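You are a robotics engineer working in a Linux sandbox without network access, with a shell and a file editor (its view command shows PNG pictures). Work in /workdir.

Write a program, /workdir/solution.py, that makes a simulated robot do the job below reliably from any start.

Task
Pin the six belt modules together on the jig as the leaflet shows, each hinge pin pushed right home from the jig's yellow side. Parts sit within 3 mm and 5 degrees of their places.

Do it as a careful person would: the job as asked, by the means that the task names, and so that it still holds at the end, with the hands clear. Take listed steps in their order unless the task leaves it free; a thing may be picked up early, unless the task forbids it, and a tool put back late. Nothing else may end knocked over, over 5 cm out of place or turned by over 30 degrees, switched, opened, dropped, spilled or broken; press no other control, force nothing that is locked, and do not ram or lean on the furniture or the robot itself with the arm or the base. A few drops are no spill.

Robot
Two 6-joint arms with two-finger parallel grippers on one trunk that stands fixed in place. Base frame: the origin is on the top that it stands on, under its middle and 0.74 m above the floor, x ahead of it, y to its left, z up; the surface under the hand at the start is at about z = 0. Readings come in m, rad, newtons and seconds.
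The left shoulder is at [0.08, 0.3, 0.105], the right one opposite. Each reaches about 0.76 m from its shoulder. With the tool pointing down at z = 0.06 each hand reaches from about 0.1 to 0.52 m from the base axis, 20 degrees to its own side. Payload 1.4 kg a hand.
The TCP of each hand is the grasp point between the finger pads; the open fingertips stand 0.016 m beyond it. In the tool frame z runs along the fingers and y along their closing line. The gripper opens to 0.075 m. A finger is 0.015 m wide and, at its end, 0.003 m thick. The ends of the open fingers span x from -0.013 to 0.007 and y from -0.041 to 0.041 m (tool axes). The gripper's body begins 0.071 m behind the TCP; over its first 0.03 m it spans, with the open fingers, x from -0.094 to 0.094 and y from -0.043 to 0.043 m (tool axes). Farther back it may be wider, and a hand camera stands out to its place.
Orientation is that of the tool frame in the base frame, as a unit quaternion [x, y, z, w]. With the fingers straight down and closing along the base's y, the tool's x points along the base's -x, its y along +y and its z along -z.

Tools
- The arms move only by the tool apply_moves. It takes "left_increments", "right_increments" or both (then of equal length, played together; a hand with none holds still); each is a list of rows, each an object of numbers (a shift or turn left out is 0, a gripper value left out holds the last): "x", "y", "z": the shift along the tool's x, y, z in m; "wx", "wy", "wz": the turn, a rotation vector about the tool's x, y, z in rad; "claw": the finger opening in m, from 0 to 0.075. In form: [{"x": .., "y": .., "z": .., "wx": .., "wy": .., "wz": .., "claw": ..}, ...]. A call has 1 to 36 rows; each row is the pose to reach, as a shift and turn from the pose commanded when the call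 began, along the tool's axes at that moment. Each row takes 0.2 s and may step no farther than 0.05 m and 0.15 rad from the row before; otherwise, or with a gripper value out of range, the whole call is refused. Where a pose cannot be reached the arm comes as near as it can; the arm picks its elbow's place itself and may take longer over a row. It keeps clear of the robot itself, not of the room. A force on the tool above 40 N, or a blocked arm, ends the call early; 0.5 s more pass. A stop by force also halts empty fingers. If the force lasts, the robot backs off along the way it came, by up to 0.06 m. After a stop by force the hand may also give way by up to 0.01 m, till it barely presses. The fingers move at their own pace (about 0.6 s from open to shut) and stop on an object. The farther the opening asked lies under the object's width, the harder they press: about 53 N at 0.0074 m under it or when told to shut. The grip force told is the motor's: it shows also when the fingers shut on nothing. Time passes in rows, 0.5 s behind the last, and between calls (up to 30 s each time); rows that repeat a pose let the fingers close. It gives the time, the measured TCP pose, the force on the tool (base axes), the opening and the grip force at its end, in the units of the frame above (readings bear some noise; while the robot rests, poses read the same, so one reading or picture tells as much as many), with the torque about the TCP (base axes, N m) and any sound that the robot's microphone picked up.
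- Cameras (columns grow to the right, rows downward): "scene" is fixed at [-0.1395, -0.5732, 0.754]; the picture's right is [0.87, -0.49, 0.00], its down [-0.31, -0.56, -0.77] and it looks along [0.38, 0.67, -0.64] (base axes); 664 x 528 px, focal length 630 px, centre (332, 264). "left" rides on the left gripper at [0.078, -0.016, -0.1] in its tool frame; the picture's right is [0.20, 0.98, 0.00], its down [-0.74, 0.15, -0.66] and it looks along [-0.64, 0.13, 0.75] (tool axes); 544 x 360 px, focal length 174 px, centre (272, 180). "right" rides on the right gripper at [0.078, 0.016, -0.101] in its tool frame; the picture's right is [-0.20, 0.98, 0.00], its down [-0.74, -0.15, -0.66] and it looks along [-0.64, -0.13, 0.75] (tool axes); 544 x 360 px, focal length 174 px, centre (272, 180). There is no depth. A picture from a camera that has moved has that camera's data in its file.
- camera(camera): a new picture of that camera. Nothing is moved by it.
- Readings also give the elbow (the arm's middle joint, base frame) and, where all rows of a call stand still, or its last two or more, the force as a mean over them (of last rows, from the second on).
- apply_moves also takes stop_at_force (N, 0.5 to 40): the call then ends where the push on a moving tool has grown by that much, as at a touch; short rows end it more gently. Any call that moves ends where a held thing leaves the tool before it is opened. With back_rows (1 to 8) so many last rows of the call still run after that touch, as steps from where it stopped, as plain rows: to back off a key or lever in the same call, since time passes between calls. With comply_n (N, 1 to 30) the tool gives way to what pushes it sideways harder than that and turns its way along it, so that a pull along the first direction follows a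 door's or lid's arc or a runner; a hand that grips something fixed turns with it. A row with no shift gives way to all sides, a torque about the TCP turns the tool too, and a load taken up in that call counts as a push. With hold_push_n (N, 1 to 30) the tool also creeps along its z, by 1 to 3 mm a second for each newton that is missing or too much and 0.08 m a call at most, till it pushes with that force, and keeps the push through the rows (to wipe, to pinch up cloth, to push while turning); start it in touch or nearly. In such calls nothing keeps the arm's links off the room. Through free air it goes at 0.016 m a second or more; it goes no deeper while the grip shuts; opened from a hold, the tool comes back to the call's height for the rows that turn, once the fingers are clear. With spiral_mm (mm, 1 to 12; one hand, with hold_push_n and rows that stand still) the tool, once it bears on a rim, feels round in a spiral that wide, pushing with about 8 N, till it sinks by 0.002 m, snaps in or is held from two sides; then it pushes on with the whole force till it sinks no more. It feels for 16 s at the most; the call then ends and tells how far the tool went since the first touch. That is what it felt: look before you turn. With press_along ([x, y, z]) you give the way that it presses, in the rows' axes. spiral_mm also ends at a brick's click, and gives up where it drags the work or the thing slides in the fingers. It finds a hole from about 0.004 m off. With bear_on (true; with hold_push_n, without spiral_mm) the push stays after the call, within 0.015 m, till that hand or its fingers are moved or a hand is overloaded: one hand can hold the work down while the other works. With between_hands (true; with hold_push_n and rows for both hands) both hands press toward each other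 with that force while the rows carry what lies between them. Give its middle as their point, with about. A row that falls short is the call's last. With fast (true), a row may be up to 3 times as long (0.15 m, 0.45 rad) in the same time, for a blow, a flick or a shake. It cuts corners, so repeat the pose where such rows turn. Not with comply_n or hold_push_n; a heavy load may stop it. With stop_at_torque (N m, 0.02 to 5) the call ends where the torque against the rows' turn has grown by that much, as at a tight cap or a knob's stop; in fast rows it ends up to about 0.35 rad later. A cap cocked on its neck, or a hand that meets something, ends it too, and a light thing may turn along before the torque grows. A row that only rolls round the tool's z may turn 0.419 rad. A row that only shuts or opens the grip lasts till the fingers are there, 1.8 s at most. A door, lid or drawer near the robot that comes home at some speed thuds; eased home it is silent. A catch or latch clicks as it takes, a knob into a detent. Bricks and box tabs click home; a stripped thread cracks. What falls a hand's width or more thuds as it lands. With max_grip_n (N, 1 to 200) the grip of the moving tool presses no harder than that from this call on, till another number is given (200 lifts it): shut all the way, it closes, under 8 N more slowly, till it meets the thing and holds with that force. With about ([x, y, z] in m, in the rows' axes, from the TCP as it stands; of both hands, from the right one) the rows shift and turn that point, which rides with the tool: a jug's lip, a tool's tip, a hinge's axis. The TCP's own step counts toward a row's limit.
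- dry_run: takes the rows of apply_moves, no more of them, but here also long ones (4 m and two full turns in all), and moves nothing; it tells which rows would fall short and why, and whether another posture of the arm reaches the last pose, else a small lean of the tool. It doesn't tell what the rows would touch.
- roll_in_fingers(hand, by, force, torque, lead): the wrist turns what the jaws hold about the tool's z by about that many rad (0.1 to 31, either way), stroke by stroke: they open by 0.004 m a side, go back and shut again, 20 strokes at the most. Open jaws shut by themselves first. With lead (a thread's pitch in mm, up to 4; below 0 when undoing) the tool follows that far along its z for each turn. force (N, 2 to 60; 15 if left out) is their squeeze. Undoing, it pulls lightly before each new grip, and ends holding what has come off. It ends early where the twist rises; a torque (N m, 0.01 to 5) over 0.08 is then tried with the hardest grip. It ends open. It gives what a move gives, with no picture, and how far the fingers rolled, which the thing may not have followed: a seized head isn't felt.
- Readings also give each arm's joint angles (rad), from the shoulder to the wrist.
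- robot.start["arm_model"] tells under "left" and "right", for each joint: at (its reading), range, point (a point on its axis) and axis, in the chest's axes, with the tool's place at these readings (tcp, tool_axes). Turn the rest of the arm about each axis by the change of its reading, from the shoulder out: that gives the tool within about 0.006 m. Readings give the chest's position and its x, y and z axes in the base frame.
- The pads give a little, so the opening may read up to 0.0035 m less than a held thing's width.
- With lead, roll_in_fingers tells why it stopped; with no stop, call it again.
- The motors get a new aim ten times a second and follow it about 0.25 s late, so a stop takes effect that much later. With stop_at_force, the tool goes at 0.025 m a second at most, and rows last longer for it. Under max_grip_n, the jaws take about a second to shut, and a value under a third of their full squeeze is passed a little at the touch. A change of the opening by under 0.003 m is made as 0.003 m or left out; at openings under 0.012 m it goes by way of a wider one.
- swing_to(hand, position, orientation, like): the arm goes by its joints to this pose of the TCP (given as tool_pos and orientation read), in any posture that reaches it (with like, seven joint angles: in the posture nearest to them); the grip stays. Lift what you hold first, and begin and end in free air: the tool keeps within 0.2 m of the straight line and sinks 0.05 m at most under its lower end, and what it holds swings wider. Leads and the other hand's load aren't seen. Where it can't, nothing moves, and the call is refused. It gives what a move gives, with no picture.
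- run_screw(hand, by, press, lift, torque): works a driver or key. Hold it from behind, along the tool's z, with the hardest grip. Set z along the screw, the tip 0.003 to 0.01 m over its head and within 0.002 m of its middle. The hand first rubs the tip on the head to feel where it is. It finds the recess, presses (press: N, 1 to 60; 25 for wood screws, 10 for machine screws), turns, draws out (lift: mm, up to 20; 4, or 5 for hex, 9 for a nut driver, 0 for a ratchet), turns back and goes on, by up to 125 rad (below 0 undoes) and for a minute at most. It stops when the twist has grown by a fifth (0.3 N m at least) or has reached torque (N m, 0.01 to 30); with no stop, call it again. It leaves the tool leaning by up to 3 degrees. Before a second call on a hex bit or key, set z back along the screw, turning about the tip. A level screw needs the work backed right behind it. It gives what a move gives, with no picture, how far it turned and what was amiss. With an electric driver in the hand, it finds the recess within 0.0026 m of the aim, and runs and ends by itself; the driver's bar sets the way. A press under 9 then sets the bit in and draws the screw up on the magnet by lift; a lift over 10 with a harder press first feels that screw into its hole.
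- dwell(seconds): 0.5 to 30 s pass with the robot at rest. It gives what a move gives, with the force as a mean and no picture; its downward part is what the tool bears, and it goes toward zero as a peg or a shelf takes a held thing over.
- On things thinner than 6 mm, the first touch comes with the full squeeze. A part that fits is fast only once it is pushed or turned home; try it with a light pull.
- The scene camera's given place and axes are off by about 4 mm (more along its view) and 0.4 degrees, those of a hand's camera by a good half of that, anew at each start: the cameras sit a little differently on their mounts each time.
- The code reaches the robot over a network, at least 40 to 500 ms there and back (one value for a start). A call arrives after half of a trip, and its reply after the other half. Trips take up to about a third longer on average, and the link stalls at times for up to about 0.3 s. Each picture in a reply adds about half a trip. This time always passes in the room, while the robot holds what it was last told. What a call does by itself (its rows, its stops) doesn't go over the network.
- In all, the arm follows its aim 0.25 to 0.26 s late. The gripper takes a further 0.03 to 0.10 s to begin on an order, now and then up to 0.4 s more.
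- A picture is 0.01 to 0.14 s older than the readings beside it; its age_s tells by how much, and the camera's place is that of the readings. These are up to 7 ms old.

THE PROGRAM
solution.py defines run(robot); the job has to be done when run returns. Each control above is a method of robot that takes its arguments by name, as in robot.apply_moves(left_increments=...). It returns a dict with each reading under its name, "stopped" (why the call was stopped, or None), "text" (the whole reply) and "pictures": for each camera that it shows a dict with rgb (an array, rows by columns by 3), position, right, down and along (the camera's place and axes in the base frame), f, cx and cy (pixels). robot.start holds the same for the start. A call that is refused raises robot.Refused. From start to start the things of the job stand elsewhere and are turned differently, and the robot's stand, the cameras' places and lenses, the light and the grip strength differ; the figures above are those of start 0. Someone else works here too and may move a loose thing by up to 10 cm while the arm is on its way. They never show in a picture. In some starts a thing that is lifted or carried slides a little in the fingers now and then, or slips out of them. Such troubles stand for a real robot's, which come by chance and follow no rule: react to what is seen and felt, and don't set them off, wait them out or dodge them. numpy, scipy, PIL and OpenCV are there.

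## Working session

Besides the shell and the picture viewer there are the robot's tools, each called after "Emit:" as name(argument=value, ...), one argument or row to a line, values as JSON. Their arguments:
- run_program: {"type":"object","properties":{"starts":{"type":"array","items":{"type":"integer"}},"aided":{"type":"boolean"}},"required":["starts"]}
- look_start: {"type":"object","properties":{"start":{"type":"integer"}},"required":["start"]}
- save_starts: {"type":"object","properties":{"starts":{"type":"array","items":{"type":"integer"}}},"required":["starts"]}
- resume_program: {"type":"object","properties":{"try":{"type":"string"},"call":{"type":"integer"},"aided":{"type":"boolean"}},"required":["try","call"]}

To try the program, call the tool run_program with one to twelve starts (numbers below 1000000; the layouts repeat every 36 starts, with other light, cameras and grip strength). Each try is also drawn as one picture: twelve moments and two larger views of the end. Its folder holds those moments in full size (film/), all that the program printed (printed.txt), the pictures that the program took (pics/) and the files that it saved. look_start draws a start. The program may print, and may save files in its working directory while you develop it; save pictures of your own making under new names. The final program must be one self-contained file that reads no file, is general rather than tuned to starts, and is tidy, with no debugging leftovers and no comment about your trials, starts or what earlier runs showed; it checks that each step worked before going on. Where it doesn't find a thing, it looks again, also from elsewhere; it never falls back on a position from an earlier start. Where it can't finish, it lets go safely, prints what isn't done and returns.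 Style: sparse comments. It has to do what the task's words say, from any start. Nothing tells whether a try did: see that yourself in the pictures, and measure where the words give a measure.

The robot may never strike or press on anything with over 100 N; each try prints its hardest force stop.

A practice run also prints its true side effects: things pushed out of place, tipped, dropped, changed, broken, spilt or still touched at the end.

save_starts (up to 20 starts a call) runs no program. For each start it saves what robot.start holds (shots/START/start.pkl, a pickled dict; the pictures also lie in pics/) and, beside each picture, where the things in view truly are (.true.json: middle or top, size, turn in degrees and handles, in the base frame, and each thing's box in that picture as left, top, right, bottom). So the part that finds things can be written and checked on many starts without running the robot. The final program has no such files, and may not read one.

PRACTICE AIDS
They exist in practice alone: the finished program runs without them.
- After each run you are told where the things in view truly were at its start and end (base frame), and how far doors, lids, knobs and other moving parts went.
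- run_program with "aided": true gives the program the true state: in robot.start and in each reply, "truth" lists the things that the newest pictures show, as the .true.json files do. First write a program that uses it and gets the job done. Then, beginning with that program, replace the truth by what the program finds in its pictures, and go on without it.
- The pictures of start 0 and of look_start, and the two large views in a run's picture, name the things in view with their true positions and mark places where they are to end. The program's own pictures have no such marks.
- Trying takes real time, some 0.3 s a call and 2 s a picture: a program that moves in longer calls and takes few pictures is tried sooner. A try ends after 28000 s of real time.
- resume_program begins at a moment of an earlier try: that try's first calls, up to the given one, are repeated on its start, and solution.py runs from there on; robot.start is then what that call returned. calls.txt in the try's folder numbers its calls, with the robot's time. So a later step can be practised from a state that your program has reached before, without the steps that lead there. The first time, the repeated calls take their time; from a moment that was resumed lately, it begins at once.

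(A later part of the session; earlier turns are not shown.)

```bash
cd /workdir && cat src/e_view.py src/c_shapes.py
```

```text
# ---------------------------------------------------------------- pictures

def ramp(value, zero, one):
    return np.clip((value - zero) / (one - zero), 0, 1)


def table_colour(images):
    pixels = np.vstack([image.reshape(-1, 3)[::7] for image in images]) + 4.0
    red, blue = np.log(pixels[:, 1] / pixels[:, 0]), np.log(pixels[:, 1] / pixels[:, 2])
    green = (pixels[:, 1] > 45) & (red > .05) & (blue > 0) & (red + blue > .25) & (red + blue < 1.2)
    return np.median(pixels[green], 0) - 4 if green.sum() > 500 else np.array([102., 123., 105.])


def colour_maps(rgb, table):
    """How well each pixel suits each colour, judged against the table's green."""
    logs = np.log((cv2.GaussianBlur(rgb.astype(np.float32), (0, 0), .6) + 8) / np.float32(table + 8))
    a, b, light = logs[..., 0] - logs[..., 1], logs[..., 2] - logs[..., 1], logs.mean(-1)
    blue, orange = ramp(b - a, .2, .45), ramp(a, .42, .6) * ramp(b, .15, 0)
    yellow = ramp(b, -.12, -.35) * (1 - orange) * ramp(a, .1, .2)
    plain = np.clip(1 - blue - orange - yellow, 0, 1)
    green = plain * ramp(a + b, .21, .11) * ramp(light, -1.2, -.7) * ramp(light, .65, .45)
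    grey = plain - green
    white = grey * (.6 + .4 * ramp(light, -.9, .1)) * ramp(light, -1.5, -1.)
    return np.stack([green, white, blue, yellow, orange, grey * ramp(light, .1, -.4), grey + .4 * green, np.full_like(a, .5)])


class View:
    """A picture with the camera that took it and how the arms stood."""

    def __init__(self, world, camera, picture, table):
        self.world, self.camera, self.rgb = world, camera, picture["rgb"]
        self.focal, self.centre = picture["f"], np.array([picture["cx"], picture["cy"]]) - .5
        self.size = np.array(self.rgb.shape[1::-1])
        self.postures = [(arm.read, arm.width) for arm in world.arms]
        self.maps = colour_maps(self.rgb, table)
        root = np.sqrt(self.rgb.astype(np.float32) / 255)
        light = root @ np.float32([.3, .59, .11])
        self.tones = np.dstack([light, root[..., 0] - light, root[..., 2] - light])
        self.blurred = {}
        self.open = self.unhidden()

    def recall(self):
        for arm, posture in zip(self.world.arms, self.postures):
            arm.assume(*posture)

    def pixels(self, seen):
        return seen[..., :2] / np.maximum(seen[..., 2:], .005) * self.focal + self.centre

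    def project(self, points):
        return self.pixels(carry(inv(self.camera.pose), points))

    def rays(self, uv):
        return unit(np.c_[(uv - self.centre) / self.focal, np.ones(len(uv))]) @ self.camera.pose[:3, :3].T

    def ground(self, uv, height):
        """Where a pixel's ray meets a level plane."""
        ray, origin = self.rays(np.array([uv]))[0], self.camera.place
        return origin + ray * (height - origin[2]) / min(ray[2], -.02)

    def inside(self, uv, border=0):
        return ((uv >= border) & (uv <= self.size - 1 - border)).all(-1)

    def at(self, image, uv, *layer):
        u, v = np.moveaxis(np.clip(uv + .5, 0, self.size - 1).astype(np.int32), -1, 0)
        return image[(*layer, v, u)]

    def soft(self, blur):
        if blur not in self.blurred:
            self.blurred[blur] = np.stack([cv2.GaussianBlur(m, (0, 0), blur) for m in self.maps]) if blur else self.maps
        return self.blurred[blur]

    def outline(self, body):
        mask = np.zeros(self.rgb.shape[:2], np.uint8)
        T = inv(self.camera.pose) @ body.pose
        for solid in body.shape.solids:
            seen = carry(T, solid.corners)
            if seen[:, 2].max() > .01:
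                cv2.fillConvexPoly(mask, cv2.convexHull(self.pixels(seen).round().astype(np.int32)), 1)
        return mask

    def unhidden(self):
        """Where no arm but the camera's own gripper may stand in the way."""
        mask = np.ones(self.rgb.shape[:2], np.uint8)
        balls = [TORSO] + [arm.balls(arm.q, POST + LINKS[:1 if arm is self.camera.parent else None], 0) for arm in self.world.arms]
        for *place, radius in np.vstack(balls):
            seen = carry(inv(self.camera.pose), place)
            if seen[2] > 1.2 * radius:
                rim = cv2.convexHull(self.pixels(seen + radius * BALL).round().astype(np.int32))
                cv2.fillConvexPoly(mask, rim, 0)
        return mask > 0

    def beyond_gripper(self, group=()):
        """The open part of the picture, less the own gripper and its load unless these are looked at."""
        arm, mask = self.camera.parent, self.open
        if arm is not None and not any(body.parent is arm for body in group):
            for body in self.world.bodies:
                if body.parent is arm:
                    mask = mask & (cv2.dilate(self.outline(body), np.ones((3, 3))) == 0)
        return mask

    def blobs(self, colour, height, least):
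        """Patches of a colour as (place, area, share of table around), reckoned on a level plane."""
        free = self.beyond_gripper()
        strong = self.maps[colour] > (.88 if colour == WHITE else .5)
        mask = cv2.morphologyEx((strong & free).astype(np.uint8), cv2.MORPH_CLOSE, np.ones((3, 3)))
        _, _, stats, middles = cv2.connectedComponentsWithStats(mask)
        found = []
        for pixels, uv in zip(stats[1:, 4], middles[1:]):
            if pixels >= 4:
                place, right, down = (self.ground(uv + step, height) for step in ([0, 0], [1, 0], [0, 1]))
                area = pixels * norm(np.cross(right - place, down - place))
                if area > least and -.1 < place[0] < .75 and abs(place[1]) < .9:
                    ring = self.project(place * [1, 1, 0] + .05 * RING)
                    ring = ring[self.inside(ring) & self.at(free, ring)]
                    found.append((place, area, self.at(self.maps[TABLE], ring).sum() / max(len(ring), 1)))
        return found


RING = np.array([(np.cos(a), np.sin(a), 0) for a in np.arange(24) * np.pi / 12])
BALL = unit(np.array([p for p in itertools.product((-1, 0, 1), repeat=3) if any(p)], float))


class Fit:
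    """Brings the belief about a group of bodies into line with one picture."""

    def __init__(self, view, group):
        self.view, self.group, self.world = view, group, view.world
        self.others = [body for body in self.world.bodies if body not in group]
        self.open = view.beyond_gripper(group)
        self.step = np.zeros(len(self.world.cov))
        self.rng = np.random.default_rng(0)

    def move(self, step):
        self.world.shift(step)
        self.step += step

    def patches(self, count):
        """Points on the group and just around it, with the colours that they should show."""
        view, origin = self.view, self.view.camera.place
        shape = np.max([view.outline(body) for body in self.group], 0)
        rim = int(np.clip(np.sqrt(shape.sum()) / 7, 2, 12))
        v, u = np.nonzero(cv2.dilate(shape, cv2.getStructuringElement(cv2.MORPH_ELLIPSE, (2 * rim + 1,) * 2)))
        rays = view.rays(np.c_[u, v][self.rng.permutation(len(u))[:count]])
        depth, colour, owner = cast(self.group, origin, rays)
        own = owner >= 0
        if own.sum() < 8:
            return None
        nearest = (rays @ rays[own].T).argmax(1)
        depth = np.where(own, depth, np.minimum(depth, depth[own][nearest]))
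        behind, backdrop, _ = cast(self.others, origin, rays)
        keep = (behind > depth - MM) & (own | (backdrop != OTHER))
        colour = np.where(own, colour, backdrop)[keep]
        kinds = colour + 8 * own[keep]
        weight = np.bincount(kinds)[kinds] ** -.5
        return (origin + rays * depth[:, None])[keep], colour, weight / max(weight.sum(), 1e-9), own[keep]

    def agreement(self, uv, colour, weight, blur):
        seen = weight * (self.view.inside(uv) & self.view.at(self.open, uv))
        return (dot(seen, self.view.at(self.view.soft(blur), uv, colour)) + .35 * (1 - seen.sum(-1))), seen.sum(-1)

    def search(self, tries):
        """Cross-entropy search on the colours, within the present doubt."""
        view = self.view
        H = self.group[0].sway() - view.camera.sway()
        values, vectors = np.linalg.eigh(H @ self.world.cov @ H.T)
        vectors, roots = vectors[:, values > 1e-12], np.sqrt(values[values > 1e-12])
        to_state = self.world.cov @ H.T @ vectors / roots
        where, scatter = np.zeros(len(roots)), 1.3 * np.eye(len(roots))
        for _ in range(3):
            found = self.patches(600)
            if found is None or not len(found[0]):
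                return
            points, colour, weight, _ = found
            T, twists = inv(view.camera.pose), (vectors * roots).T
            flow = np.float32((twists[:, None, :3] + np.cross(twists[:, None, 3:], points)) @ T[:3, :3].T)
            seen, best = np.float32(carry(T, points)), np.zeros(len(roots))
            for _ in range(4):
                steps = best + self.rng.normal(size=(tries, len(roots))) @ scatter.T
                steps[0] = best
                uv = view.pixels(seen + np.tensordot(np.float32(steps), flow, 1))
                reach = np.median(norm(uv - uv[0]))
                if reach < .8:
                    break
                score = self.agreement(uv, colour, weight, int(2 ** np.clip(np.log2(reach / 4) // 1, -1, 3)))[0]
                elite = steps[np.argsort(.002 * dot(steps + where, steps + where) - score)[:tries // 14]]
                best = elite[:len(elite) // 2].mean(0)
                scatter = np.linalg.cholesky(.8 * np.atleast_2d(np.cov(elite.T)) + .2 * scatter @ scatter.T)
                tries = min(tries, 250)
            self.move(to_state @ best)
            where += best
            if reach < .8:
                return

    def edges(self):
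        """Per body, the edge samples in sight and the colours on their two sides."""
        view, origin, found = self.view, self.view.camera.place, []
        for body in self.group:
            shape, T = body.shape, body.pose
            sight = shape.points - carry(inv(T), origin)
            a, b = dot(shape.faces_a, sight) < 0, dot(shape.faces_b, sight) < 0
            ahead = (carry(T, shape.points) - origin) @ view.camera.pose[:3, 2] > .02
            index = np.flatnonzero(ahead & ((a != b) | (a & b & (dot(shape.faces_a, shape.faces_b) < .85))))
            uv = self.lay(body, index)[1]
            index = index[view.inside(uv, 4) & view.at(self.open, uv)]
            points, uv, normal, length = self.lay(body, index)
            rays = view.rays(np.vstack([uv, uv - 1.3 * normal, uv + 1.3 * normal]))
            depth, colour, owner = (x.reshape(3, -1) for x in cast(self.group + self.others, origin, rays))
            distance = norm(points - origin)
            crowded = ((owner[1:] >= len(self.group)) & (depth[1:] < distance - 3 * MM)).any(0)
            keep = (depth[0] > distance - .8 * MM) & ~crowded
            found.append((body, index[keep], colour[1:, keep], np.minimum(length[keep], 3)))
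        return found

    def lay(self, body, index):
        shape, T = body.shape, body.pose
        points = carry(T, shape.points[index])
        uv = self.view.project(points)
        along = (self.view.project(points + 1e-4 * shape.tangents[index] @ T[:3, :3].T) - uv) / 1e-4
        return points, uv, unit(along)[:, ::-1] * [1, -1], norm(along) * shape.lengths[index]

    def trace(self, uv, normal, colours, reach):
        """The likeliest edge on each normal, and the trust in it."""
        view, offsets = self.view, np.arange(-reach - 1, reach + 1.01, .5)
        line, profile = uv[:, None] + offsets[:, None] * normal[:, None], 0
        for side in (-.8, 0, .8):
            spots = np.float32(line + side * normal[:, None, ::-1] * [-1, 1])
            profile += cv2.remap(view.tones, spots[..., 0], spots[..., 1], cv2.INTER_LINEAR, borderMode=cv2.BORDER_REPLICATE) / 3
        slope, offsets = norm(profile[:, 3:] - profile[:, :-3]), offsets[1:-2] + .25
        before, here, after = slope[:, :-2], slope[:, 1:-1], slope[:, 2:]
        offsets = offsets[1:-1] + .25 * np.clip((before - after) / np.minimum(before - 2 * here + after, -1e-6), -1, 1)
        suits = 1
        for colour, side in zip(colours, (-1.6, 1.6)):
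            spots = uv[:, None] + (offsets + side)[..., None] * normal[:, None]
            suits = suits * (.2 + .8 * view.at(view.maps, spots, colour[:, None]))
        trust = ((here >= before) & (here > after)) * ramp(here, .02, .08) * np.sqrt(suits)
        pick = np.arange(len(uv)), (trust * np.exp(-.5 * (offsets / (.6 * reach)) ** 2)).argmax(1)
        return uv + offsets[pick][:, None] * normal, trust[pick]

    def refine(self, reaches):
        """Iterated Kalman update on the edges; gives the share of them that were found."""
        view, cov = self.view, self.world.cov
        for k, reach in enumerate(reaches):
            if k in (0, len(reaches) - 2):
                edges = [edge for edge in self.edges() if len(edge[1])]
            marks = []
            for body, index, colours, length in edges:
                _, uv, normal, _ = self.lay(body, index)
                target, trust = self.trace(uv, normal, colours, reach)
                border = np.where(colours[0] != colours[1], 1, .5 if reach < 3 else .1)
                marks.append((body, index, target, normal, trust, length * border))
            for _ in range(2):
                A, b, self.found = np.zeros_like(cov), np.zeros(len(cov)), {}
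                T, own = view.camera.pose, view.camera.sway()
                for body, index, target, normal, trust, length in marks:
                    points = carry(body.pose, body.shape.points[index])
                    seen = carry(inv(T), points)
                    miss = dot(target - view.pixels(seen), normal)
                    pull = np.c_[normal, -dot(normal, seen[:, :2]) / seen[:, 2]] * view.focal / seen[:, 2:] @ T[:3, :3].T
                    J, H = np.c_[pull, np.cross(points, pull)], body.sway() - own
                    weight = length * trust / (1 + (miss / (.33 * reach)) ** 2) / EDGE_NOISE ** 2
                    A += H.T @ (J.T * weight @ J) @ H
                    b += H.T @ (J.T @ (weight * miss))
                    self.found[body] = np.array([dot(length, np.minimum(2 * trust, 1) * (abs(miss) < .8)), length.sum()])
                gain = np.linalg.solve(np.eye(len(cov)) + cov @ A, cov)
                self.move(gain @ (b + A @ self.step) - self.step)
        self.world.cov = (gain + gain.T) / 2
        hits, self.length = sum(self.found.values(), np.zeros(2))
        return hits / max(self.length, 30)

    def run(self, tries=250):
        """Fits, and gives a score from 0 to 1."""
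        if tries:
            self.search(tries)
        self.edge_score = self.refine((4, 3, 2, 1.5))
        found, self.colour_score, self.seen = self.patches(1200), 0.0, 0.0
        if found is not None and len(found[0]):
            points, colour, weight, own = found
            uv = self.view.project(points)
            scores = []
            for part in (own, ~own):
                seen = weight * part * self.view.at(self.open, uv)
                scores.append((dot(seen, self.view.at(self.view.maps, uv, colour)) + 1e-4) / (seen.sum() + 2e-4))
            self.colour_score = min(scores[0], np.mean(scores))
        return np.sqrt(self.edge_score * self.colour_score)


EDGE_NOISE = 2.0    # px, for one px of edge; generous, since neighbours err alike


# ---------------------------------------------------------------- shapes (drawn in mm)

MM = 0.001
TABLE, WHITE, BLUE, YELLOW, ORANGE, DARK, STEEL, OTHER = range(8)


def box(x0, x1, y0, y1, z0, z1):
    return np.array(list(itertools.product((x0, x1), (y0, y1), (z0, z1))), float)


def lathe(profile, y=0.0, sides=16):
    angles = (np.arange(sides) + .5) * 2 * np.pi / sides
    return np.array([(x, y + 1.006 * r * np.cos(a), 1.006 * r * np.sin(a)) for x, r in profile for a in angles])


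class Solid:
    """A convex piece of one colour."""

    def __init__(self, corners, colour, outlined=True):
        self.corners, self.colour, self.edges = corners * MM, colour, []
        hull = ConvexHull(self.corners)
        self.planes = np.unique(hull.equations.round(7), axis=0)
        self.centre = self.corners.mean(0)
        self.radius = norm(self.corners - self.centre).max()
        normals = hull.equations[:, :3]
        for i, k in itertools.product(range(len(normals) * outlined), range(3)):
            j = hull.neighbors[i, k]
            if j > i and normals[i] @ normals[j] < .9999:
                self.edges.append((*self.corners[np.delete(hull.simplices[i], k)], normals[i], normals[j]))

    def outside(self, points):
        """A lower bound of the distance; below zero inside."""
        beyond = norm(np.maximum(np.maximum(self.corners.min(0) - points, points - self.corners.max(0)), 0))
        return np.maximum((points @ self.planes[:, :3].T + self.planes[:, 3]).max(-1), np.where(beyond > 0, beyond, -1))

    def entry(self, origin, rays):
        slope = rays @ self.planes[:, :3].T
        with np.errstate(divide="ignore", invalid="ignore"):
            t = -(self.planes[:, :3] @ origin + self.planes[:, 3]) / slope
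        near, far = np.where(slope < 0, t, 0).max(1), np.where(slope > 0, t, np.inf).min(1)
        return np.where(near < far - 1e-4, near, np.inf)


class Shape:
    """Solids with sample points on their edges, and coarser blocks to keep clear of."""

    def __init__(self, solids, blocks=(), spacing=1.5 * MM):
        self.solids, self.blocks = solids, [Solid(b, OTHER, False) for b in blocks]
        self.corners = np.vstack([s.corners for s in solids])
        samples = [np.zeros((0, 13))]
        for solid in solids:
            twins = [s for s in solids if s is not solid and s.colour == solid.colour]
            rows = [np.r_[a + (b - a) * (k + .5) / n, unit(b - a), n1, n2, norm(b - a) / n]
                    for a, b, n1, n2 in solid.edges for n in [round(norm(b - a) / spacing)] for k in range(n)]
            rows = np.reshape(rows, (-1, 13))
            for twin in twins:
                rows = rows[twin.outside(rows[:, :3]) > 1e-5]
            samples.append(rows)
        self.points, self.tangents, self.faces_a, self.faces_b, lengths = np.split(np.vstack(samples), [3, 6, 9, 12], 1)
        self.lengths = lengths[:, 0]


def module_shape(colour):
    """x runs along the hinges; the origin is the middle of the slot."""
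    solids, blocks = [], [box(-27.5, 27.5, -10.2, 10.2, -8, 8)]
    for turn in ([1, 1, 1], [-1, -1, 1]):
        solids += [Solid(box(11, 27.5, -10.2, 10.2, -7.9, 7.9) * turn, colour),
                   Solid(box(-11, 11, 5, 10.2, -7.9, 7.9) * turn, colour)]
        for x in (23.3, 4.65, -14.):
            solids += [Solid(lathe([(x - 4.2, 7.6), (x + 4.2, 7.6)], 19.1) * turn, colour),
                       Solid(box(x - 4.2, x + 4.2, 10.2, 19.1, -7.45, 7.45) * turn, colour, False)]
        blocks.append(lathe([(-18.2, 7.8), (27.5, 7.8)], 19.1, 8) * turn)
    if colour == BLUE:
        blocks.append(box(-26.8, 26.8, -2.3, 2.3, 7.9, 35.9))
        solids.append(Solid(blocks[-1], colour))
    return Shape(solids, blocks)


def jig_shape():
    blocks = [box(-29.6, 29.6, -149.7, 149.7, 0, 5.1), box(-17.9, 17.9, -124.6, 124.6, 5.1, 35.2)]
    solids = [Solid(b, DARK) for b in blocks]
    solids += [Solid(box(-29.7, -17.9, -125, 125, 5.1, 5.3), YELLOW), Solid(box(-18.1, -17.9, -125, 125, 5.7, 29.5), YELLOW)]
    for y in PEGS / MM:
        peg = np.vstack([box(-10.5, 10.5, -4.5, 4.5, 35.2, 43.2), box(-8.65, 8.65, -2.7, 2.7, 49.4, 49.4)])
        solids.append(Solid(peg + y * Y, STEEL))
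    return Shape(solids, blocks + [box(-10.5, 10.5, -99.5, 99.5, 35.2, 49.4)], 2 * MM)


def pin_shape():
    """x runs from the head to the tip."""
    head, shaft = [(-34, 6), (-22, 6)], [(-22, 2.58), (28, 2.58), (34, 1.2)]
    return Shape([Solid(lathe(head), ORANGE), Solid(lathe(shaft, sides=12), STEEL)],
                 [lathe(head, sides=8), lathe(shaft, sides=8)], 1.0 * MM)


def rack_shape():
    rails = (-23.7, -17.8), (17.3, 23)
    blocks = [box(-24.1, 26.5, -104.6, 104.6, .8, 3.7)] + [box(*x, -104.5, 104.5, 3.7, 17.1) for x in rails]
    middles = [y * Y for y in CRADLES[:, 1] / MM]
    lugs = [box(*x, 3.6 * side, 6.1 * side, 17.1, 20.8) + y for x in rails for y in middles for side in (1, -1)]
    return Shape([Solid(b, DARK) for b in blocks + lugs], blocks + [box(*rails[0], -6.5, 6.5, 17, 22) + y for y in middles], 2 * MM)


def leaflet_shape():
    """The printed side faces -x; the origin is the middle of its foot."""
    prism = np.array([(x, y, z) for y in (-210, 210) for x, z in ((0, 0), (193, 0), (116, 265), (108, 265))], float)
    return Shape([Solid(prism, OTHER, False)], [prism])


def finger_shape(side):
    """In the tool's axes, with the pad at y = 0."""
    cuts = [[(6, 0, 14.2), (6, 2.7, 14.2), (-5.8, 0, 13.3), (-5.8, 2.7, 13.3)],
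            [(6.4, .7, -12.8), (6.4, 7.3, -12.8), (-29.6, .9, -12.8), (-29.6, 3.6, -12.8)],
            [(6.4, 3.4, -54.5), (6.4, 24.8, -54.5), (-57.5, 2.3, -54.5), (-57.5, 5, -54.5)]]
    solids = [Solid(np.array(a + b) * [1, side, 1], DARK) for a, b in zip(cuts, cuts[1:])]
    blocks = [np.array(cuts[0] + cuts[1]), np.vstack([box(-31, 6.4, 1, 9, -12.8, -12.8), box(-60, 6.4, 3, 25, -54.5, -54.5)])]
    return Shape(solids + [Solid(box(-60, 8, 1, 27, -71, -54.5) * [1, side, 1], DARK, False)], blocks, 2 * MM)


PEGS = (2.5 - np.arange(6)) * 38 * MM
HINGES = (PEGS[1:] + PEGS[:-1]) / 2
BELT = (WHITE, BLUE, WHITE, WHITE, BLUE, WHITE)     # the leaflet's order, from the left
BELT_HEIGHT, BELT_HALF_WIDTH, MODULE_HALF_HEIGHT = 43.2 * MM, 27.5 * MM, 8 * MM
PIN_HALF, PIN_NECK, HEAD_MIDDLE, HEAD_RADIUS = 34 * MM, -22 * MM, -28 * MM, 6 * MM
CRADLES = np.array([(-3.4, y, 20.6) for y in (86, 41, 0, -45, -86)]) * MM

SHAPES = {WHITE: module_shape(WHITE), BLUE: module_shape(BLUE), ORANGE: pin_shape(), "jig": jig_shape(),
          "rack": rack_shape(), "leaflet": leaflet_shape(), "finger+": finger_shape(1), "finger-": finger_shape(-1),
          "palm": Shape([Solid(box(-94, 12, -45, 45, -92, -57), DARK, False)])}
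```

```bash
cd /workdir && cat src/a_head.py src/b_arm.py src/d_belief.py src/y_dev.py src/z_run.py; cat tmp/v.py tmp/ck.py tmp/t.sh tmp/ed.py
```

```text
import collections
import contextlib
import itertools

import cv2
import numpy as np
from scipy.spatial import ConvexHull
from scipy.spatial.transform import Rotation

X, Y, Z = np.eye(3)


# ---------------------------------------------------------------- poses

def rot(vector):
    return cv2.Rodrigues(np.asarray(vector, float))[0]


def rotvec(matrix):
    return Rotation.from_matrix(matrix).as_rotvec()


def pose(p=(0, 0, 0), R=np.eye(3)):
    T = np.eye(4)
    T[:3, :3], T[:3, 3] = R, p
    return T


def turned(vector):
    return pose(R=rot(vector))


def degrees(first, last, step):
    return np.radians(np.arange(first, last + 1, step))


def inv(T):
    return pose(-T[:3, :3].T @ T[:3, 3], T[:3, :3].T)


def carry(T, points):
    points = np.asarray(points)
    return points @ T[..., :3, :3].swapaxes(-1, -2) + (T[..., None, :3, 3] if points.ndim > 1 else T[..., :3, 3])


def nudged(T, step):
    return pose(T[:3, 3] + step[:3], rot(step[3:]) @ T[:3, :3])


def gap(A, B):
    """The shift and turn, in base axes, that take pose A to pose B."""
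    return np.r_[B[:3, 3] - A[:3, 3], rotvec(B[:3, :3] @ A[:3, :3].T)]


def skew(v):
    return np.array([[0, -v[2], v[1]], [v[2], 0, -v[0]], [-v[1], v[0], 0]])


def norm(v):
    return np.linalg.norm(v, axis=-1)


def unit(v):
    return v / np.maximum(norm(v), 1e-12)[..., None]


def dot(a, b):
    return (a * b).sum(-1)


# ---------------------------------------------------------------- kinematics
# Joint values are those of the left arm; the right arm is its mirror image.

SIDE = {"left": 1, "right": -1}
LOW = np.array([-2.583, -1.536, 0.035, -1.536, 0.035, -2.059])
HIGH = np.array([3.019, 2.059, 3.054, 1.536, 3.107, 2.059])
OFFSETS = np.array([[.06, .3, 0], [.02, 0, .105], [0, 0, .264], [-.06, 0, .245], [0, 0, .074], [0, 0, .1663]])
BASES = np.array([OFFSETS[0], OFFSETS[0] * [1, -1, 1]])
AXES = np.array([-Z, Y, Y, Y, -X, -Z])
ZEROS = np.array([0, 0, 0, 0, np.pi / 2, 0])
TCP_OFFSET = 0.044
DOWN = np.diag([-1., 1., -1.])


def link_frames(hand, q):
    """Frames of the six links for joint values (..., 6); the last one is the tool's."""
    q = np.asarray(q) - ZEROS
    frames, T = [], np.eye(4)
    for j, (offset, axis) in enumerate(zip(OFFSETS, AXES)):
        K, angle = skew(axis), q[..., j, None, None]
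        step = np.tile(pose(offset), q.shape[:-1] + (1, 1))
        step[..., :3, :3] += np.sin(angle) * K + (1 - np.cos(angle)) * (K @ K)
        T = T @ step
        frames.append(T)
    frames[-1] = T @ pose(TCP_OFFSET * X)
    mirror = np.array([1, SIDE[hand], 1, 1])
    return np.stack(frames, -3) * np.outer(mirror, mirror)


def tool_pose(hand, q):
    return link_frames(hand, q)[..., 5, :, :]


def joints_for(hand, T):
    """Joint values for tool poses (..., 4, 4); NaN where the arm is too short."""
    mirror = np.array([1, SIDE[hand], 1, 1])
    T = T * np.outer(mirror, mirror)
    x, y, z, p = np.moveaxis(T[..., :3, :], -1, 0)
    wrist = p - OFFSETS[5, 2] * z - TCP_OFFSET * x - OFFSETS[0]
    heading = np.arctan2(wrist[..., 1], wrist[..., 0])
    out = np.stack([np.cos(heading), np.sin(heading), 0 * heading], -1)
    across = np.cross(Z, out)
    pitch = np.arctan2(dot(z, out), z[..., 2]) % (2 * np.pi)
    u = dot(wrist, out) - OFFSETS[4, 2] * np.sin(pitch) - OFFSETS[1, 0]
    v = wrist[..., 2] - OFFSETS[4, 2] * np.cos(pitch) - OFFSETS[1, 2]
    upper, fore = norm(OFFSETS[2:4])
    with np.errstate(invalid="ignore"):
        bend = np.arccos((u * u + v * v - upper ** 2 - fore ** 2) / (2 * upper * fore))
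    shoulder = np.arctan2(u, v) - np.arctan2(fore * np.sin(bend), upper + fore * np.cos(bend))
    elbow = bend + np.arctan2(-OFFSETS[3, 0], OFFSETS[3, 2])
    return np.stack([-heading, shoulder, elbow, pitch - shoulder - elbow,
                     np.arccos(np.clip(-dot(z, across), -1, 1)),
                     np.arctan2(-dot(x, across), dot(y, across))], -1)


def slack(q):
    """How far the joints are from their limits, in rad."""
    return np.nan_to_num(np.minimum(q - LOW, HIGH - q), nan=-1).min(-1)


def jacobian(hand, q):
    T = tool_pose(hand, q)
    return np.stack([gap(T, moved) for moved in tool_pose(hand, q + 1e-5 * np.eye(6))], 1) / 1e-5


# ---------------------------------------------------------------- what is believed to be where

class Unknown:
    """Six numbers of the belief."""

    def __init__(self, world, value, sigma):
        self.world, self.value = world, value
        self.slot = slice(len(world.cov), len(world.cov) + 6)
        world.cov = np.pad(world.cov, (0, 6))
        world.unknowns.append(self)
        self.forget(sigma)

    def forget(self, sigma):
        self.fade(0.0, sigma)

    def fade(self, kept, sigma):
        cov = self.world.cov
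        cov[self.slot] *= kept
        cov[:, self.slot] *= kept
        self.doubt(np.sqrt(1 - kept ** 2) * np.asarray(sigma))

    def doubt(self, sigma):
        self.world.cov[self.slot, self.slot] += np.diag(np.square(sigma))

    def shift(self, step):
        self.value = self.value + step


class Body(Unknown):
    """A pose on a parent (a body, an arm, or None for the table), uncertain in its own axes."""

    def __init__(self, world, kind, T, sigma, parent=None):
        super().__init__(world, T, sigma)
        self.kind, self.parent, self.present = kind, parent, kind is not None

    @property
    def shape(self):
        return SHAPES[self.kind]

    @property
    def pose(self):
        return self.value if self.parent is None else self.parent.pose @ self.value

    @property
    def place(self):
        return self.pose[:3, 3]

    def put(self, T, sigma, parent=None):
        self.value, self.parent, self.present = T, parent, True
        self.forget(sigma)

    def rock(self, pivot, sigma):
        """Doubts the turn about a point of its own."""
        A = twist_at(pivot)[:, 3:] * sigma
        self.world.cov[self.slot, self.slot] += A @ A.T

    def shift(self, step):
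        self.value = self.value @ pose(step[:3], rot(step[3:]))

    def sway(self):
        """How the body moves, as a twist about the base origin, with each number of the belief."""
        H = np.zeros((6, len(self.world.cov))) if self.parent is None else self.parent.sway()
        H[:, self.slot] += twist_at(self.place) @ np.kron(np.eye(2), self.pose[:3, :3])
        return H


def twist_at(point):
    A = np.eye(6)
    A[:3, 3:] = skew(point)
    return A


def spread(along, up, tilt, yaw):
    return np.array([along, along, up, tilt, tilt, yaw])


class World:
    def __init__(self):
        self.cov, self.unknowns, self.arms = np.zeros((0, 0)), [], []

    @property
    def bodies(self):
        return [u for u in self.unknowns if isinstance(u, Body) and u.present]

    def shift(self, step):
        for unknown in self.unknowns:
            if step[unknown.slot].any():
                unknown.shift(step[unknown.slot])

    def save(self):
        return self.cov.copy(), [dict(vars(u)) for u in self.unknowns]

    def restore(self, saved):
        self.cov = saved[0].copy()
        for unknown, state in zip(self.unknowns, saved[1]):
            vars(unknown).update(state)


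def cast(bodies, origin, rays):
    """For unit rays: the distance to what is hit first, its colour and its number in bodies (-1: none)."""
    with np.errstate(divide="ignore"):
        depth = np.where(rays[:, 2] < 0, (-MM - origin[2]) / rays[:, 2], 9.0)
    colour, owner = np.where(rays[:, 2] < 0, TABLE, OTHER), np.full(len(rays), -1)
    for number, body in enumerate(bodies):
        T = inv(body.pose)
        start, local = carry(T, origin), rays @ T[:3, :3].T
        for solid in body.shape.solids:
            toward = solid.centre - start
            near = np.flatnonzero((local @ toward) ** 2 > toward @ toward - solid.radius ** 2)
            if len(near):
                entry = solid.entry(start, local[near])
                first = entry < depth[near]
                depth[near[first]], colour[near[first]], owner[near[first]] = entry[first], solid.colour, number
    return depth, colour, owner


# ---- development only
import pickle, time as _time
np.set_printoptions(precision=1, suppress=True, linewidth=220)
USUAL = {h + k for h in SIDE for k in ('_tool_pos', '_width', '_orientation', '_joint angles', '_finger_force', '_elbow', '_torque', '_wrist_force', '_mean force', " joints allow a turn about the tool's z of")} | {'chest position', 'chest axes', 'truth', 'text', 'pictures', 'stopped', 'arm_model', 'taken', 'clock'}
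class Recorder:
    def __init__(s, robot):
        s.robot, s.log, s.Refused = robot, [], robot.Refused
        s.start = robot.start; s.truth = robot.start.get('truth'); s.keep('start', {}, robot.start)
    def keep(s, name, k, r):
        r = dict(r)
        if r.get('truth'): s.truth = r['truth']
        if 'pictures' in r: r['pictures'] = {c: {**p, 'rgb': cv2.imencode('.png', p['rgb'])[1]} for c, p in r['pictures'].items()}
        s.log.append((name, k, r))
        if name != 'dry_run' and (r.get('stopped') or set(r) - USUAL): log('   !!', len(s.log) - 1 + s.offset, name, r.get('stopped'), {k: r[k] for k in set(r) - USUAL})
    def __getattr__(s, name):
        def call(**k):
            try: r = getattr(s.robot, name)(**k)
            except s.Refused as why:
                s.log.append(('refused ' + name, k, {'text': str(why)})); log('   !! refused', len(s.log) - 1 + s.offset, name, str(why)[:200]); raise
            s.keep(name, k, r); return r
        return call
    def dump(s): pickle.dump(s.log, open('log.pkl', 'wb')); open('log.txt', 'w').write('\n'.join(LOG) + '\n')

def state_of(sc):
    ids = {id(x): i for i, x in enumerate(sc.unknowns + sc.arms)}
    return dict(cov=sc.cov.astype(np.float64), u=[(u.value, getattr(u, 'present', None), ids.get(id(getattr(u, 'parent', None)))) for u in sc.unknowns],
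                arms=[(a.read, a.width, a.command, a.latest) for a in sc.arms], table={k: table_colour(v) for k, v in sc.samples.items()})
def set_state(sc, st):
    L = sc.unknowns + sc.arms; sc.cov = st['cov'].copy()
    for u, (v, p, par) in zip(sc.unknowns, st['u']):
        u.value = v
        if p is not None: u.present = p; u.parent = None if par is None else L[par]
    for a, s in zip(sc.arms, st['arms']): a.read, a.width, a.command, a.latest = s
    sc.samples = {k: [np.tile(v, (100, 100, 1))] * 4 for k, v in st['table'].items()}
_view = Scene.view
def _v(sc, arm=None):
    st = state_of(sc); v = _view(sc, arm)
    if hasattr(sc.robot, 'log') and isinstance(sc.robot, Recorder):
        sc.robot.log[-1][1]['state'] = st; v.n = len(sc.robot.log) - 1 + sc.robot.offset
    return v
Scene.view = _v
Recorder.offset = 0
_fit = Scene.fit
def _f(sc, view, body, *a, **k):
    ok = _fit(sc, view, body, *a, **k); f = Fit.last
    log(f'      [{getattr(view, "n", "")}] {body.kind} {"ok" if ok else "FAIL"} e{f.edge_score:.2f} c{f.colour_score:.2f} n{f.length:.0f}', f.step[view.camera.parent.play.slot] * 1e3 if view.camera.parent and body.parent is None else '')
    return ok
Scene.fit = _f
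_run = Fit.run
def _r(f, *a, **k):
    Fit.last = f; return _run(f, *a, **k)
Fit.run = _r
LOG = []
def log(*a):
    LOG.append(' '.join(map(str, a)))
def checkpoint(job, name):
    r = job.scene.robot; n = len(r.log) - 1 + r.offset
    pickle.dump((n, state_of(job.scene)), open(f'ck_{n}.pkl', 'wb')); log('CHECKPOINT', name, n)
def resumed(robot, run, name):
    log = pickle.load(open(f'/workdir/runs/{run}/log.pkl', 'rb'))
    start = dict(log[0][2]); start['pictures'] = {c: {**p, 'rgb': cv2.imdecode(p['rgb'], 1)} for c, p in start['pictures'].items()}
    n, st = pickle.load(open(f'/workdir/runs/{run}/ck_{name}.pkl', 'rb'))[:2]
    class R:
        def __getattr__(s, k): return getattr(robot, k)
    r = R(); r.start = start
    rec = Recorder(r); rec.offset = n
    job = Job(rec); set_state(job.scene, st)
    return rec, job

RESUME = None
def run(robot):
    if RESUME: robot, job = resumed(robot, *RESUME)
    else: robot = Recorder(robot); job = Job(robot)
    try:
        if RESUME: job.start = lambda: None
        try:
            job.work()
        except Trouble as why:
            print("Stopped:", why)
        job.finish()
        print('troubles', sum(l.startswith('TROUBLE') for l in LOG), 'calls', len(robot.log))
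    finally: robot.dump()
"""v.py run n1 n2 ... : pictures of these calls with the belief BEFORE (state) drawn in; -c crop"""
exec(open('/workdir/tmp/lib.py').read())
exec(open('/workdir/src/y_dev.py').read().split('_view = Scene.view')[0])
def load(run):
    log=pickle.load(open(f'/workdir/runs/{run}/log.pkl','rb'))
    calls=open(f'/workdir/runs/{run}/calls.txt').read().split('\n')
    last=int([c for c in calls if c[:1].isdigit()][-1].split()[0])
    off=last-(len(log)-1) if 'ck_' in ''.join(glob.glob(f'/workdir/runs/{run}/*')) and not open(f'/workdir/runs/{run}/solution.py').read().count('RESUME = None') else 0
    class R: start=unpack(log[0][2])
    return log,off,Scene(R)
def view_at(log,off,sc,n,after=False):
    name,k,r=log[n-off]; st=k['state']; set_state(sc,st)
    cam=k['camera']; arm=next((a for a in sc.arms if a.hand==cam),None)
    for a in sc.arms:
        for f,s in zip(a.fingers,(1,-1)): pass
    pic=unpack(r)['pictures'][cam]
    return View(sc,arm.camera if arm else sc.camera,pic,st['table'].get(cam,table_colour([pic['rgb']]))),arm
if __name__=='__main__':
    a=[x for x in sys.argv[1:] if x[0]!='-']; fl=[x for x in sys.argv[1:] if x[0]=='-']
    log,off,sc=load(a[0]); ims=[]
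    for n in map(int,a[1:]):
        v,arm=view_at(log,off,sc,n)
        if '-f' in fl:
            if arm and arm.load: sc.fit(v,arm.load)
            for b in (sc.jig,sc.rack):
                if sc.shown(v,b)>.3: sc.fit(v,b)
        s=5 if '-c' in fl else 2
        im=overlay(v,[] if '-n' in fl else [b for b in sc.bodies if b.kind not in('leaflet','palm') and sc.shown(v,b)>.05],s)
        if '-c' in fl:
            c=(v.project(carry(arm.pose,[[0,0,.01]]))[0]).astype(int)
            im=im[max(c[1]-75,0)*s:(c[1]+45)*s,(c[0]-80)*s:(c[0]+80)*s]
        cv2.putText(im,str(n),(5,20),0,.7,(0,255,255),2); ims.append(im)
    tile(ims,min(2,len(ims)) if len(ims)<5 else 3,(800,600) if len(ims)<5 else (600,450))
"""offline job from a checkpoint, with a robot that accepts every dry run"""
exec(open('/workdir/tmp/lib.py').read())
exec(open('/workdir/src/y_dev.py').read().split('_view = Scene.view')[0])
log=print
def job_at(run,n):
    L=pickle.load(open(f'/workdir/runs/{run}/log.pkl','rb'))
    class R:
        Refused=KeyError; start=unpack(L[0][2])
        def dry_run(**k): return {'text':'ok'}
        def apply_moves(**k): raise End()
    job=Job(R); set_state(job.scene,pickle.load(open(f'/workdir/runs/{run}/ck_{n}.pkl','rb'))[1])
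    def go(arm,path,*a,**k): arm.assume(path[-1]-(arm.q-arm.read),arm.width); arm.latest=arm.read,arm.width; arm.command=tool_pose(arm.hand,arm.read)
    Arm.go=go
    return job
#!/bin/bash
# t.sh run [context]: troubles of all starts of a run
for d in /workdir/runs/$1*; do echo "=== $(basename $d)"; grep -v "^      \[.* ok\|miss\|load True [01]\|fed [0-9]\|seat \|at part\|seated True\|CHECKPOINT\|   refused" $d/log.txt | sed 's/np.int64//g; s/\(\.[0-9][0-9]\)[0-9]*/\1/g; s/hand out of reach, approached as far as the arm can//' | cut -c1-200 | grep -B${2:-2} TROUBLE | uniq; done
def sub(f,a,b,n=1):
    f='/workdir/src/'+f if '/' not in f else f
    s=open(f).read(); assert s.count(a)>=1,(f,a); open(f,'w').write(s.replace(a,b) if n==0 else s.replace(a,b,n))
def span(f,a,b,new):
    f='/workdir/src/'+f
    s=open(f).read(); i=s.index(a); j=s.index(b,i+1) if b else len(s); open(f,'w').write(s[:i]+new+s[j:])
```

```bash
cd /workdir && export OMP_NUM_THREADS=1 && grep -n -A14 "CHECKPOINT pin" runs/032_start219/log.txt | head -90 | cut -c1-200; python tmp/v.py 032_start219 208 227 -c
```

```text
210:CHECKPOINT pin 5 is not home 170
211-PLAN 4 [ 227.9 -572.4   20.7] right 16.56 turn 3 grip 14 variant 0 rest [300.  -76.7   0. ] [(0, 0, 71), (0, 34, 71)]
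212-      [174] jig ok e0.89 c0.92 n741 [ 0.4 -1.4 -0.4  1.6 -8.  -2.4]
213-      [174] rack ok e0.84 c0.95 n2169 [-3.4  1.8  2.8  0.1 -1.1  3.7]
214-      [176] rack ok e0.82 c0.94 n2575 [ 0.7  1.4  1.1 -0.7 -5.8  0.2]
215-   miss [-2.1  0.   0.8 -5.   2.6 -2.1]
216-      [178] rack ok e0.81 c0.95 n2516 [ 0.5  0.4  0.9 -1.1 -1.6 -0.6]
217-   miss [-1.   0.3  0.1  1.5  3.4  0.3]
218-      [183] rack ok e0.82 c0.93 n2716 [-1.7 -0.8  0.1  0.5 -0.5  1.5]
219-   at part [ 0.2 -0.5  0.3  1.4  1.3  2.5]
220-   width 0.0104
221-      [186] 4 ok e0.68 c0.92 n232 
222-   load True 0.16
223-      [186] jig ok e0.90 c0.90 n729 [ 0.5 -0.5  0.4  0.2 -2.9 -2. ]
224-      [186] rack ok e0.86 c0.94 n1878 [ 0.3  0.9  1.7 -1.1 -0.8 -0.5]
--
229:CHECKPOINT pin 5 is not home 191
230-PLAN 4 [299.9 -76.6   4.5] left 14.94 turn 3 grip 71 variant 34 rest None []
231-      [196] jig ok e0.73 c0.89 n1612 [ 0.8 -1.6  1.9  0.8  6.4 -2.7]
232-      [196] rack FAIL e0.00 c0.48 n0 [0. 0. 0. 0. 0. 0.]
233-      [196] 4 ok e0.74 c0.88 n164 [ 0.  -0.  -0.  -0.   0.1 -0. ]
234-      [198] jig ok e0.69 c0.86 n1542 [ 2.3  1.2 -0.4 -0.2  1.  -0.6]
235-      [198] rack FAIL e0.00 c0.00 n0 [0. 0. 0. 0. 0. 0.]
236-      [198] 4 ok e0.60 c0.80 n167 [ 0.  -0.   0.  -0.   0.1 -0. ]
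237-   miss [ 1.2  1.7  0.1  0.8 -0.9  4.4]
238-      [200] jig ok e0.70 c0.89 n1518 [ 0.1 -0.5 -0.2 -0.  -0.3  0.3]
239-      [200] rack FAIL e0.00 c0.00 n0 [0. 0. 0. 0. 0. 0.]
240-      [200] 4 ok e0.66 c0.83 n164 [ 0.  -0.   0.   0.   0.1  0. ]
241-   miss [ 0.4 -0.8 -0.5 -1.2 -0.5 -1. ]
242-      [203] jig ok e0.68 c0.92 n949 [-0.1 -0.8 -0.2  0.8  0.5  0.1]
243-      [203] rack FAIL e0.00 c0.00 n0 [0. 0. 0. 0. 0. 0.]
--
256:CHECKPOINT pin 5 is not home 209
257-PLAN 4 [ 150.1 -268.4   83.8] left 16.36 turn 0 grip 0 variant 0 rest [300.  -77.1   0. ] [(0, 0, 71), (0, 34, 71)]
258-      [211] 4 ok e0.66 c0.83 n79 
259-   load True 0.9
260-      [211] jig ok e0.73 c0.87 n1515 [ 2.1 -0.4  1.2  2.8  2.9 -2. ]
261-      [211] rack FAIL e0.54 c0.63 n123 [ 0.   0.  -0.1  0.1  0.1  0. ]
262:CHECKPOINT pin 5 is not home 214
263-PLAN 4 [300.  -77.    4.5] left 13.84 turn 3 grip 71 variant 34 rest None []
264-      [216] jig ok e0.72 c0.89 n1407 [-1.2 -0.7 -0.4  1.2  4.9 -0.1]
265-      [216] 4 ok e0.81 c0.87 n162 [ 0.1 -0.1  0.   0.   0.1 -0. ]
266-      [218] jig ok e0.68 c0.88 n1160 [-0.1 -0.3 -0.7  0.9  3.5  0.5]
267-      [218] 4 ok e0.66 c0.78 n164 [ 0.  -0.   0.  -0.   0.  -0.1]
268-   miss [-0.4 -0.3  0.5  0.4  3.2 -1.6]
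269-      [222] jig ok e0.70 c0.86 n1102 [-0.4 -0.5 -1.1  0.6  1.8  0.4]
270-      [222] 4 FAIL e0.47 c0.67 n173 [-0.  -0.1  0.   0.1  0.2 -0.2]
271-      [222] 4 ok e0.49 c0.69 n174 [ 0.  -0.1  0.1 -0.   0.1 -0. ]
272-   at part [ -1.3   0.6  -0.4   0.8   1.9 -17.3]
273-   width 0.0046
274-      [225] 4 ok e0.65 c0.88 n84 
275-   load True 0.46
276-      [225] jig ok e0.72 c0.85 n1527 [ 2.7  0.8  0.9  1.3 -2.   0.4]
--
282:CHECKPOINT pin 5 is not home 228
283-PLAN 4 [ 149.6 -270.3   80.9] left 16.47 turn 0 grip 0 variant 0 rest [300.  -17.1   0. ] [(0, 0, 71), (0, 34, 71)]
284-      [230] 4 ok e0.89 c0.90 n88 
285-   load True 0.44
286-      [230] jig ok e0.76 c0.85 n420 [-0.5 -0.4 -0.9  0.3  0.7  3.2]
287-      [230] rack ok e0.61 c0.65 n337 [ 0.6  0.3 -0.4 -0.   0.5 -0.3]
288:CHECKPOINT pin 5 is not home 233
289-PLAN 4 [300.1 -17.    4.5] left 15.08 turn 3 grip 71 variant 34 rest None []
290-      [235] jig ok e0.80 c0.85 n361 [-1.6 -0.9 -1.1 -0.5  2.9  2.3]
291-      [235] rack ok e0.64 c0.65 n324 [ 0.6  0.3 -0.4  0.1  0.5  0.1]
292-      [235] 4 ok e0.58 c0.85 n164 [ 0.1 -0.2 -0.1  0.1  0.4  0. ]
293-      [237] rack FAIL e0.55 c0.69 n218 [-0.3 -0.2 -0.2 -0.3 -0.   0.5]
294-      [237] 4 ok e0.75 c0.80 n166 [ 0.2 -0.3  0.2  0.9 -0.4  0.1]
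295-   miss [ 0.9  0.5 -0.4  1.8 -1.2  1.8]
296-      [240] rack ok e0.67 c0.69 n156 [-0.8  0.3 -0.1  0.3  1.6  2.3]
297-      [240] 4 ok e0.67 c0.72 n173 [ 0.1 -0.4 -0.1  0.6  0.2  0.2]
298-   at part [-0.6 -0.3  0.  -3.3  2.7  0.6]
299-   width 0.0046
300-      [243] 4 ok e0.93 c0.90 n85 
301-   load True 1.25
302-      [243] jig ok e0.75 c0.84 n407 [ 0.2 -0.4 -0.4  0.2 -0.2  0.2]
--
308:CHECKPOINT pin 5 is not home 246
309-PLAN 4 [ 148.2 -267.4   83.9] left 17.29 turn 0 grip 0 variant 0 rest [300.  -76.9   0. ] [(0, 0, 71), (0, 34, 71)]
310-      [248] 4 ok e0.64 c0.87 n80 
311-   load True 0.42
312-      [248] jig ok e0.72 c0.84 n1524 [ 2.   0.1  1.4  1.3  3.  -2.4]
313-      [248] rack FAIL e0.50 c0.65 n121 [ 0.   0.  -0.1  0.1  0.1  0. ]
314:CHECKPOINT pin 5 is not home 251
315-PLAN 4 [300.  -76.9   4.5] left 14.65 turn 3 grip 71 variant 34 rest None []
316-      [253] jig ok e0.72 c0.88 n1401 [-0.4 -0.4  0.   1.   3.2 -0.8]
317-      [253] 4 ok e0.78 c0.85 n160 [ 0.  -0.   0.  -0.   0.1 -0. ]
318-      [255] jig ok e0.68 c0.88 n1162 [-0.7  0.1 -0.5  0.9  4.2  0.2]
319-      [255] 4 ok e0.65 c0.76 n164 [-0.  -0.2 -0.   0.1  0.2 -0.3]
320-   miss [-0.3 -0.4  0.6 -1.3  4.5 -0.7]
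321-      [258] jig ok e0.71 c0.84 n1102 [-0.8  0.1 -0.6  0.7  2.2 -0.1]
```

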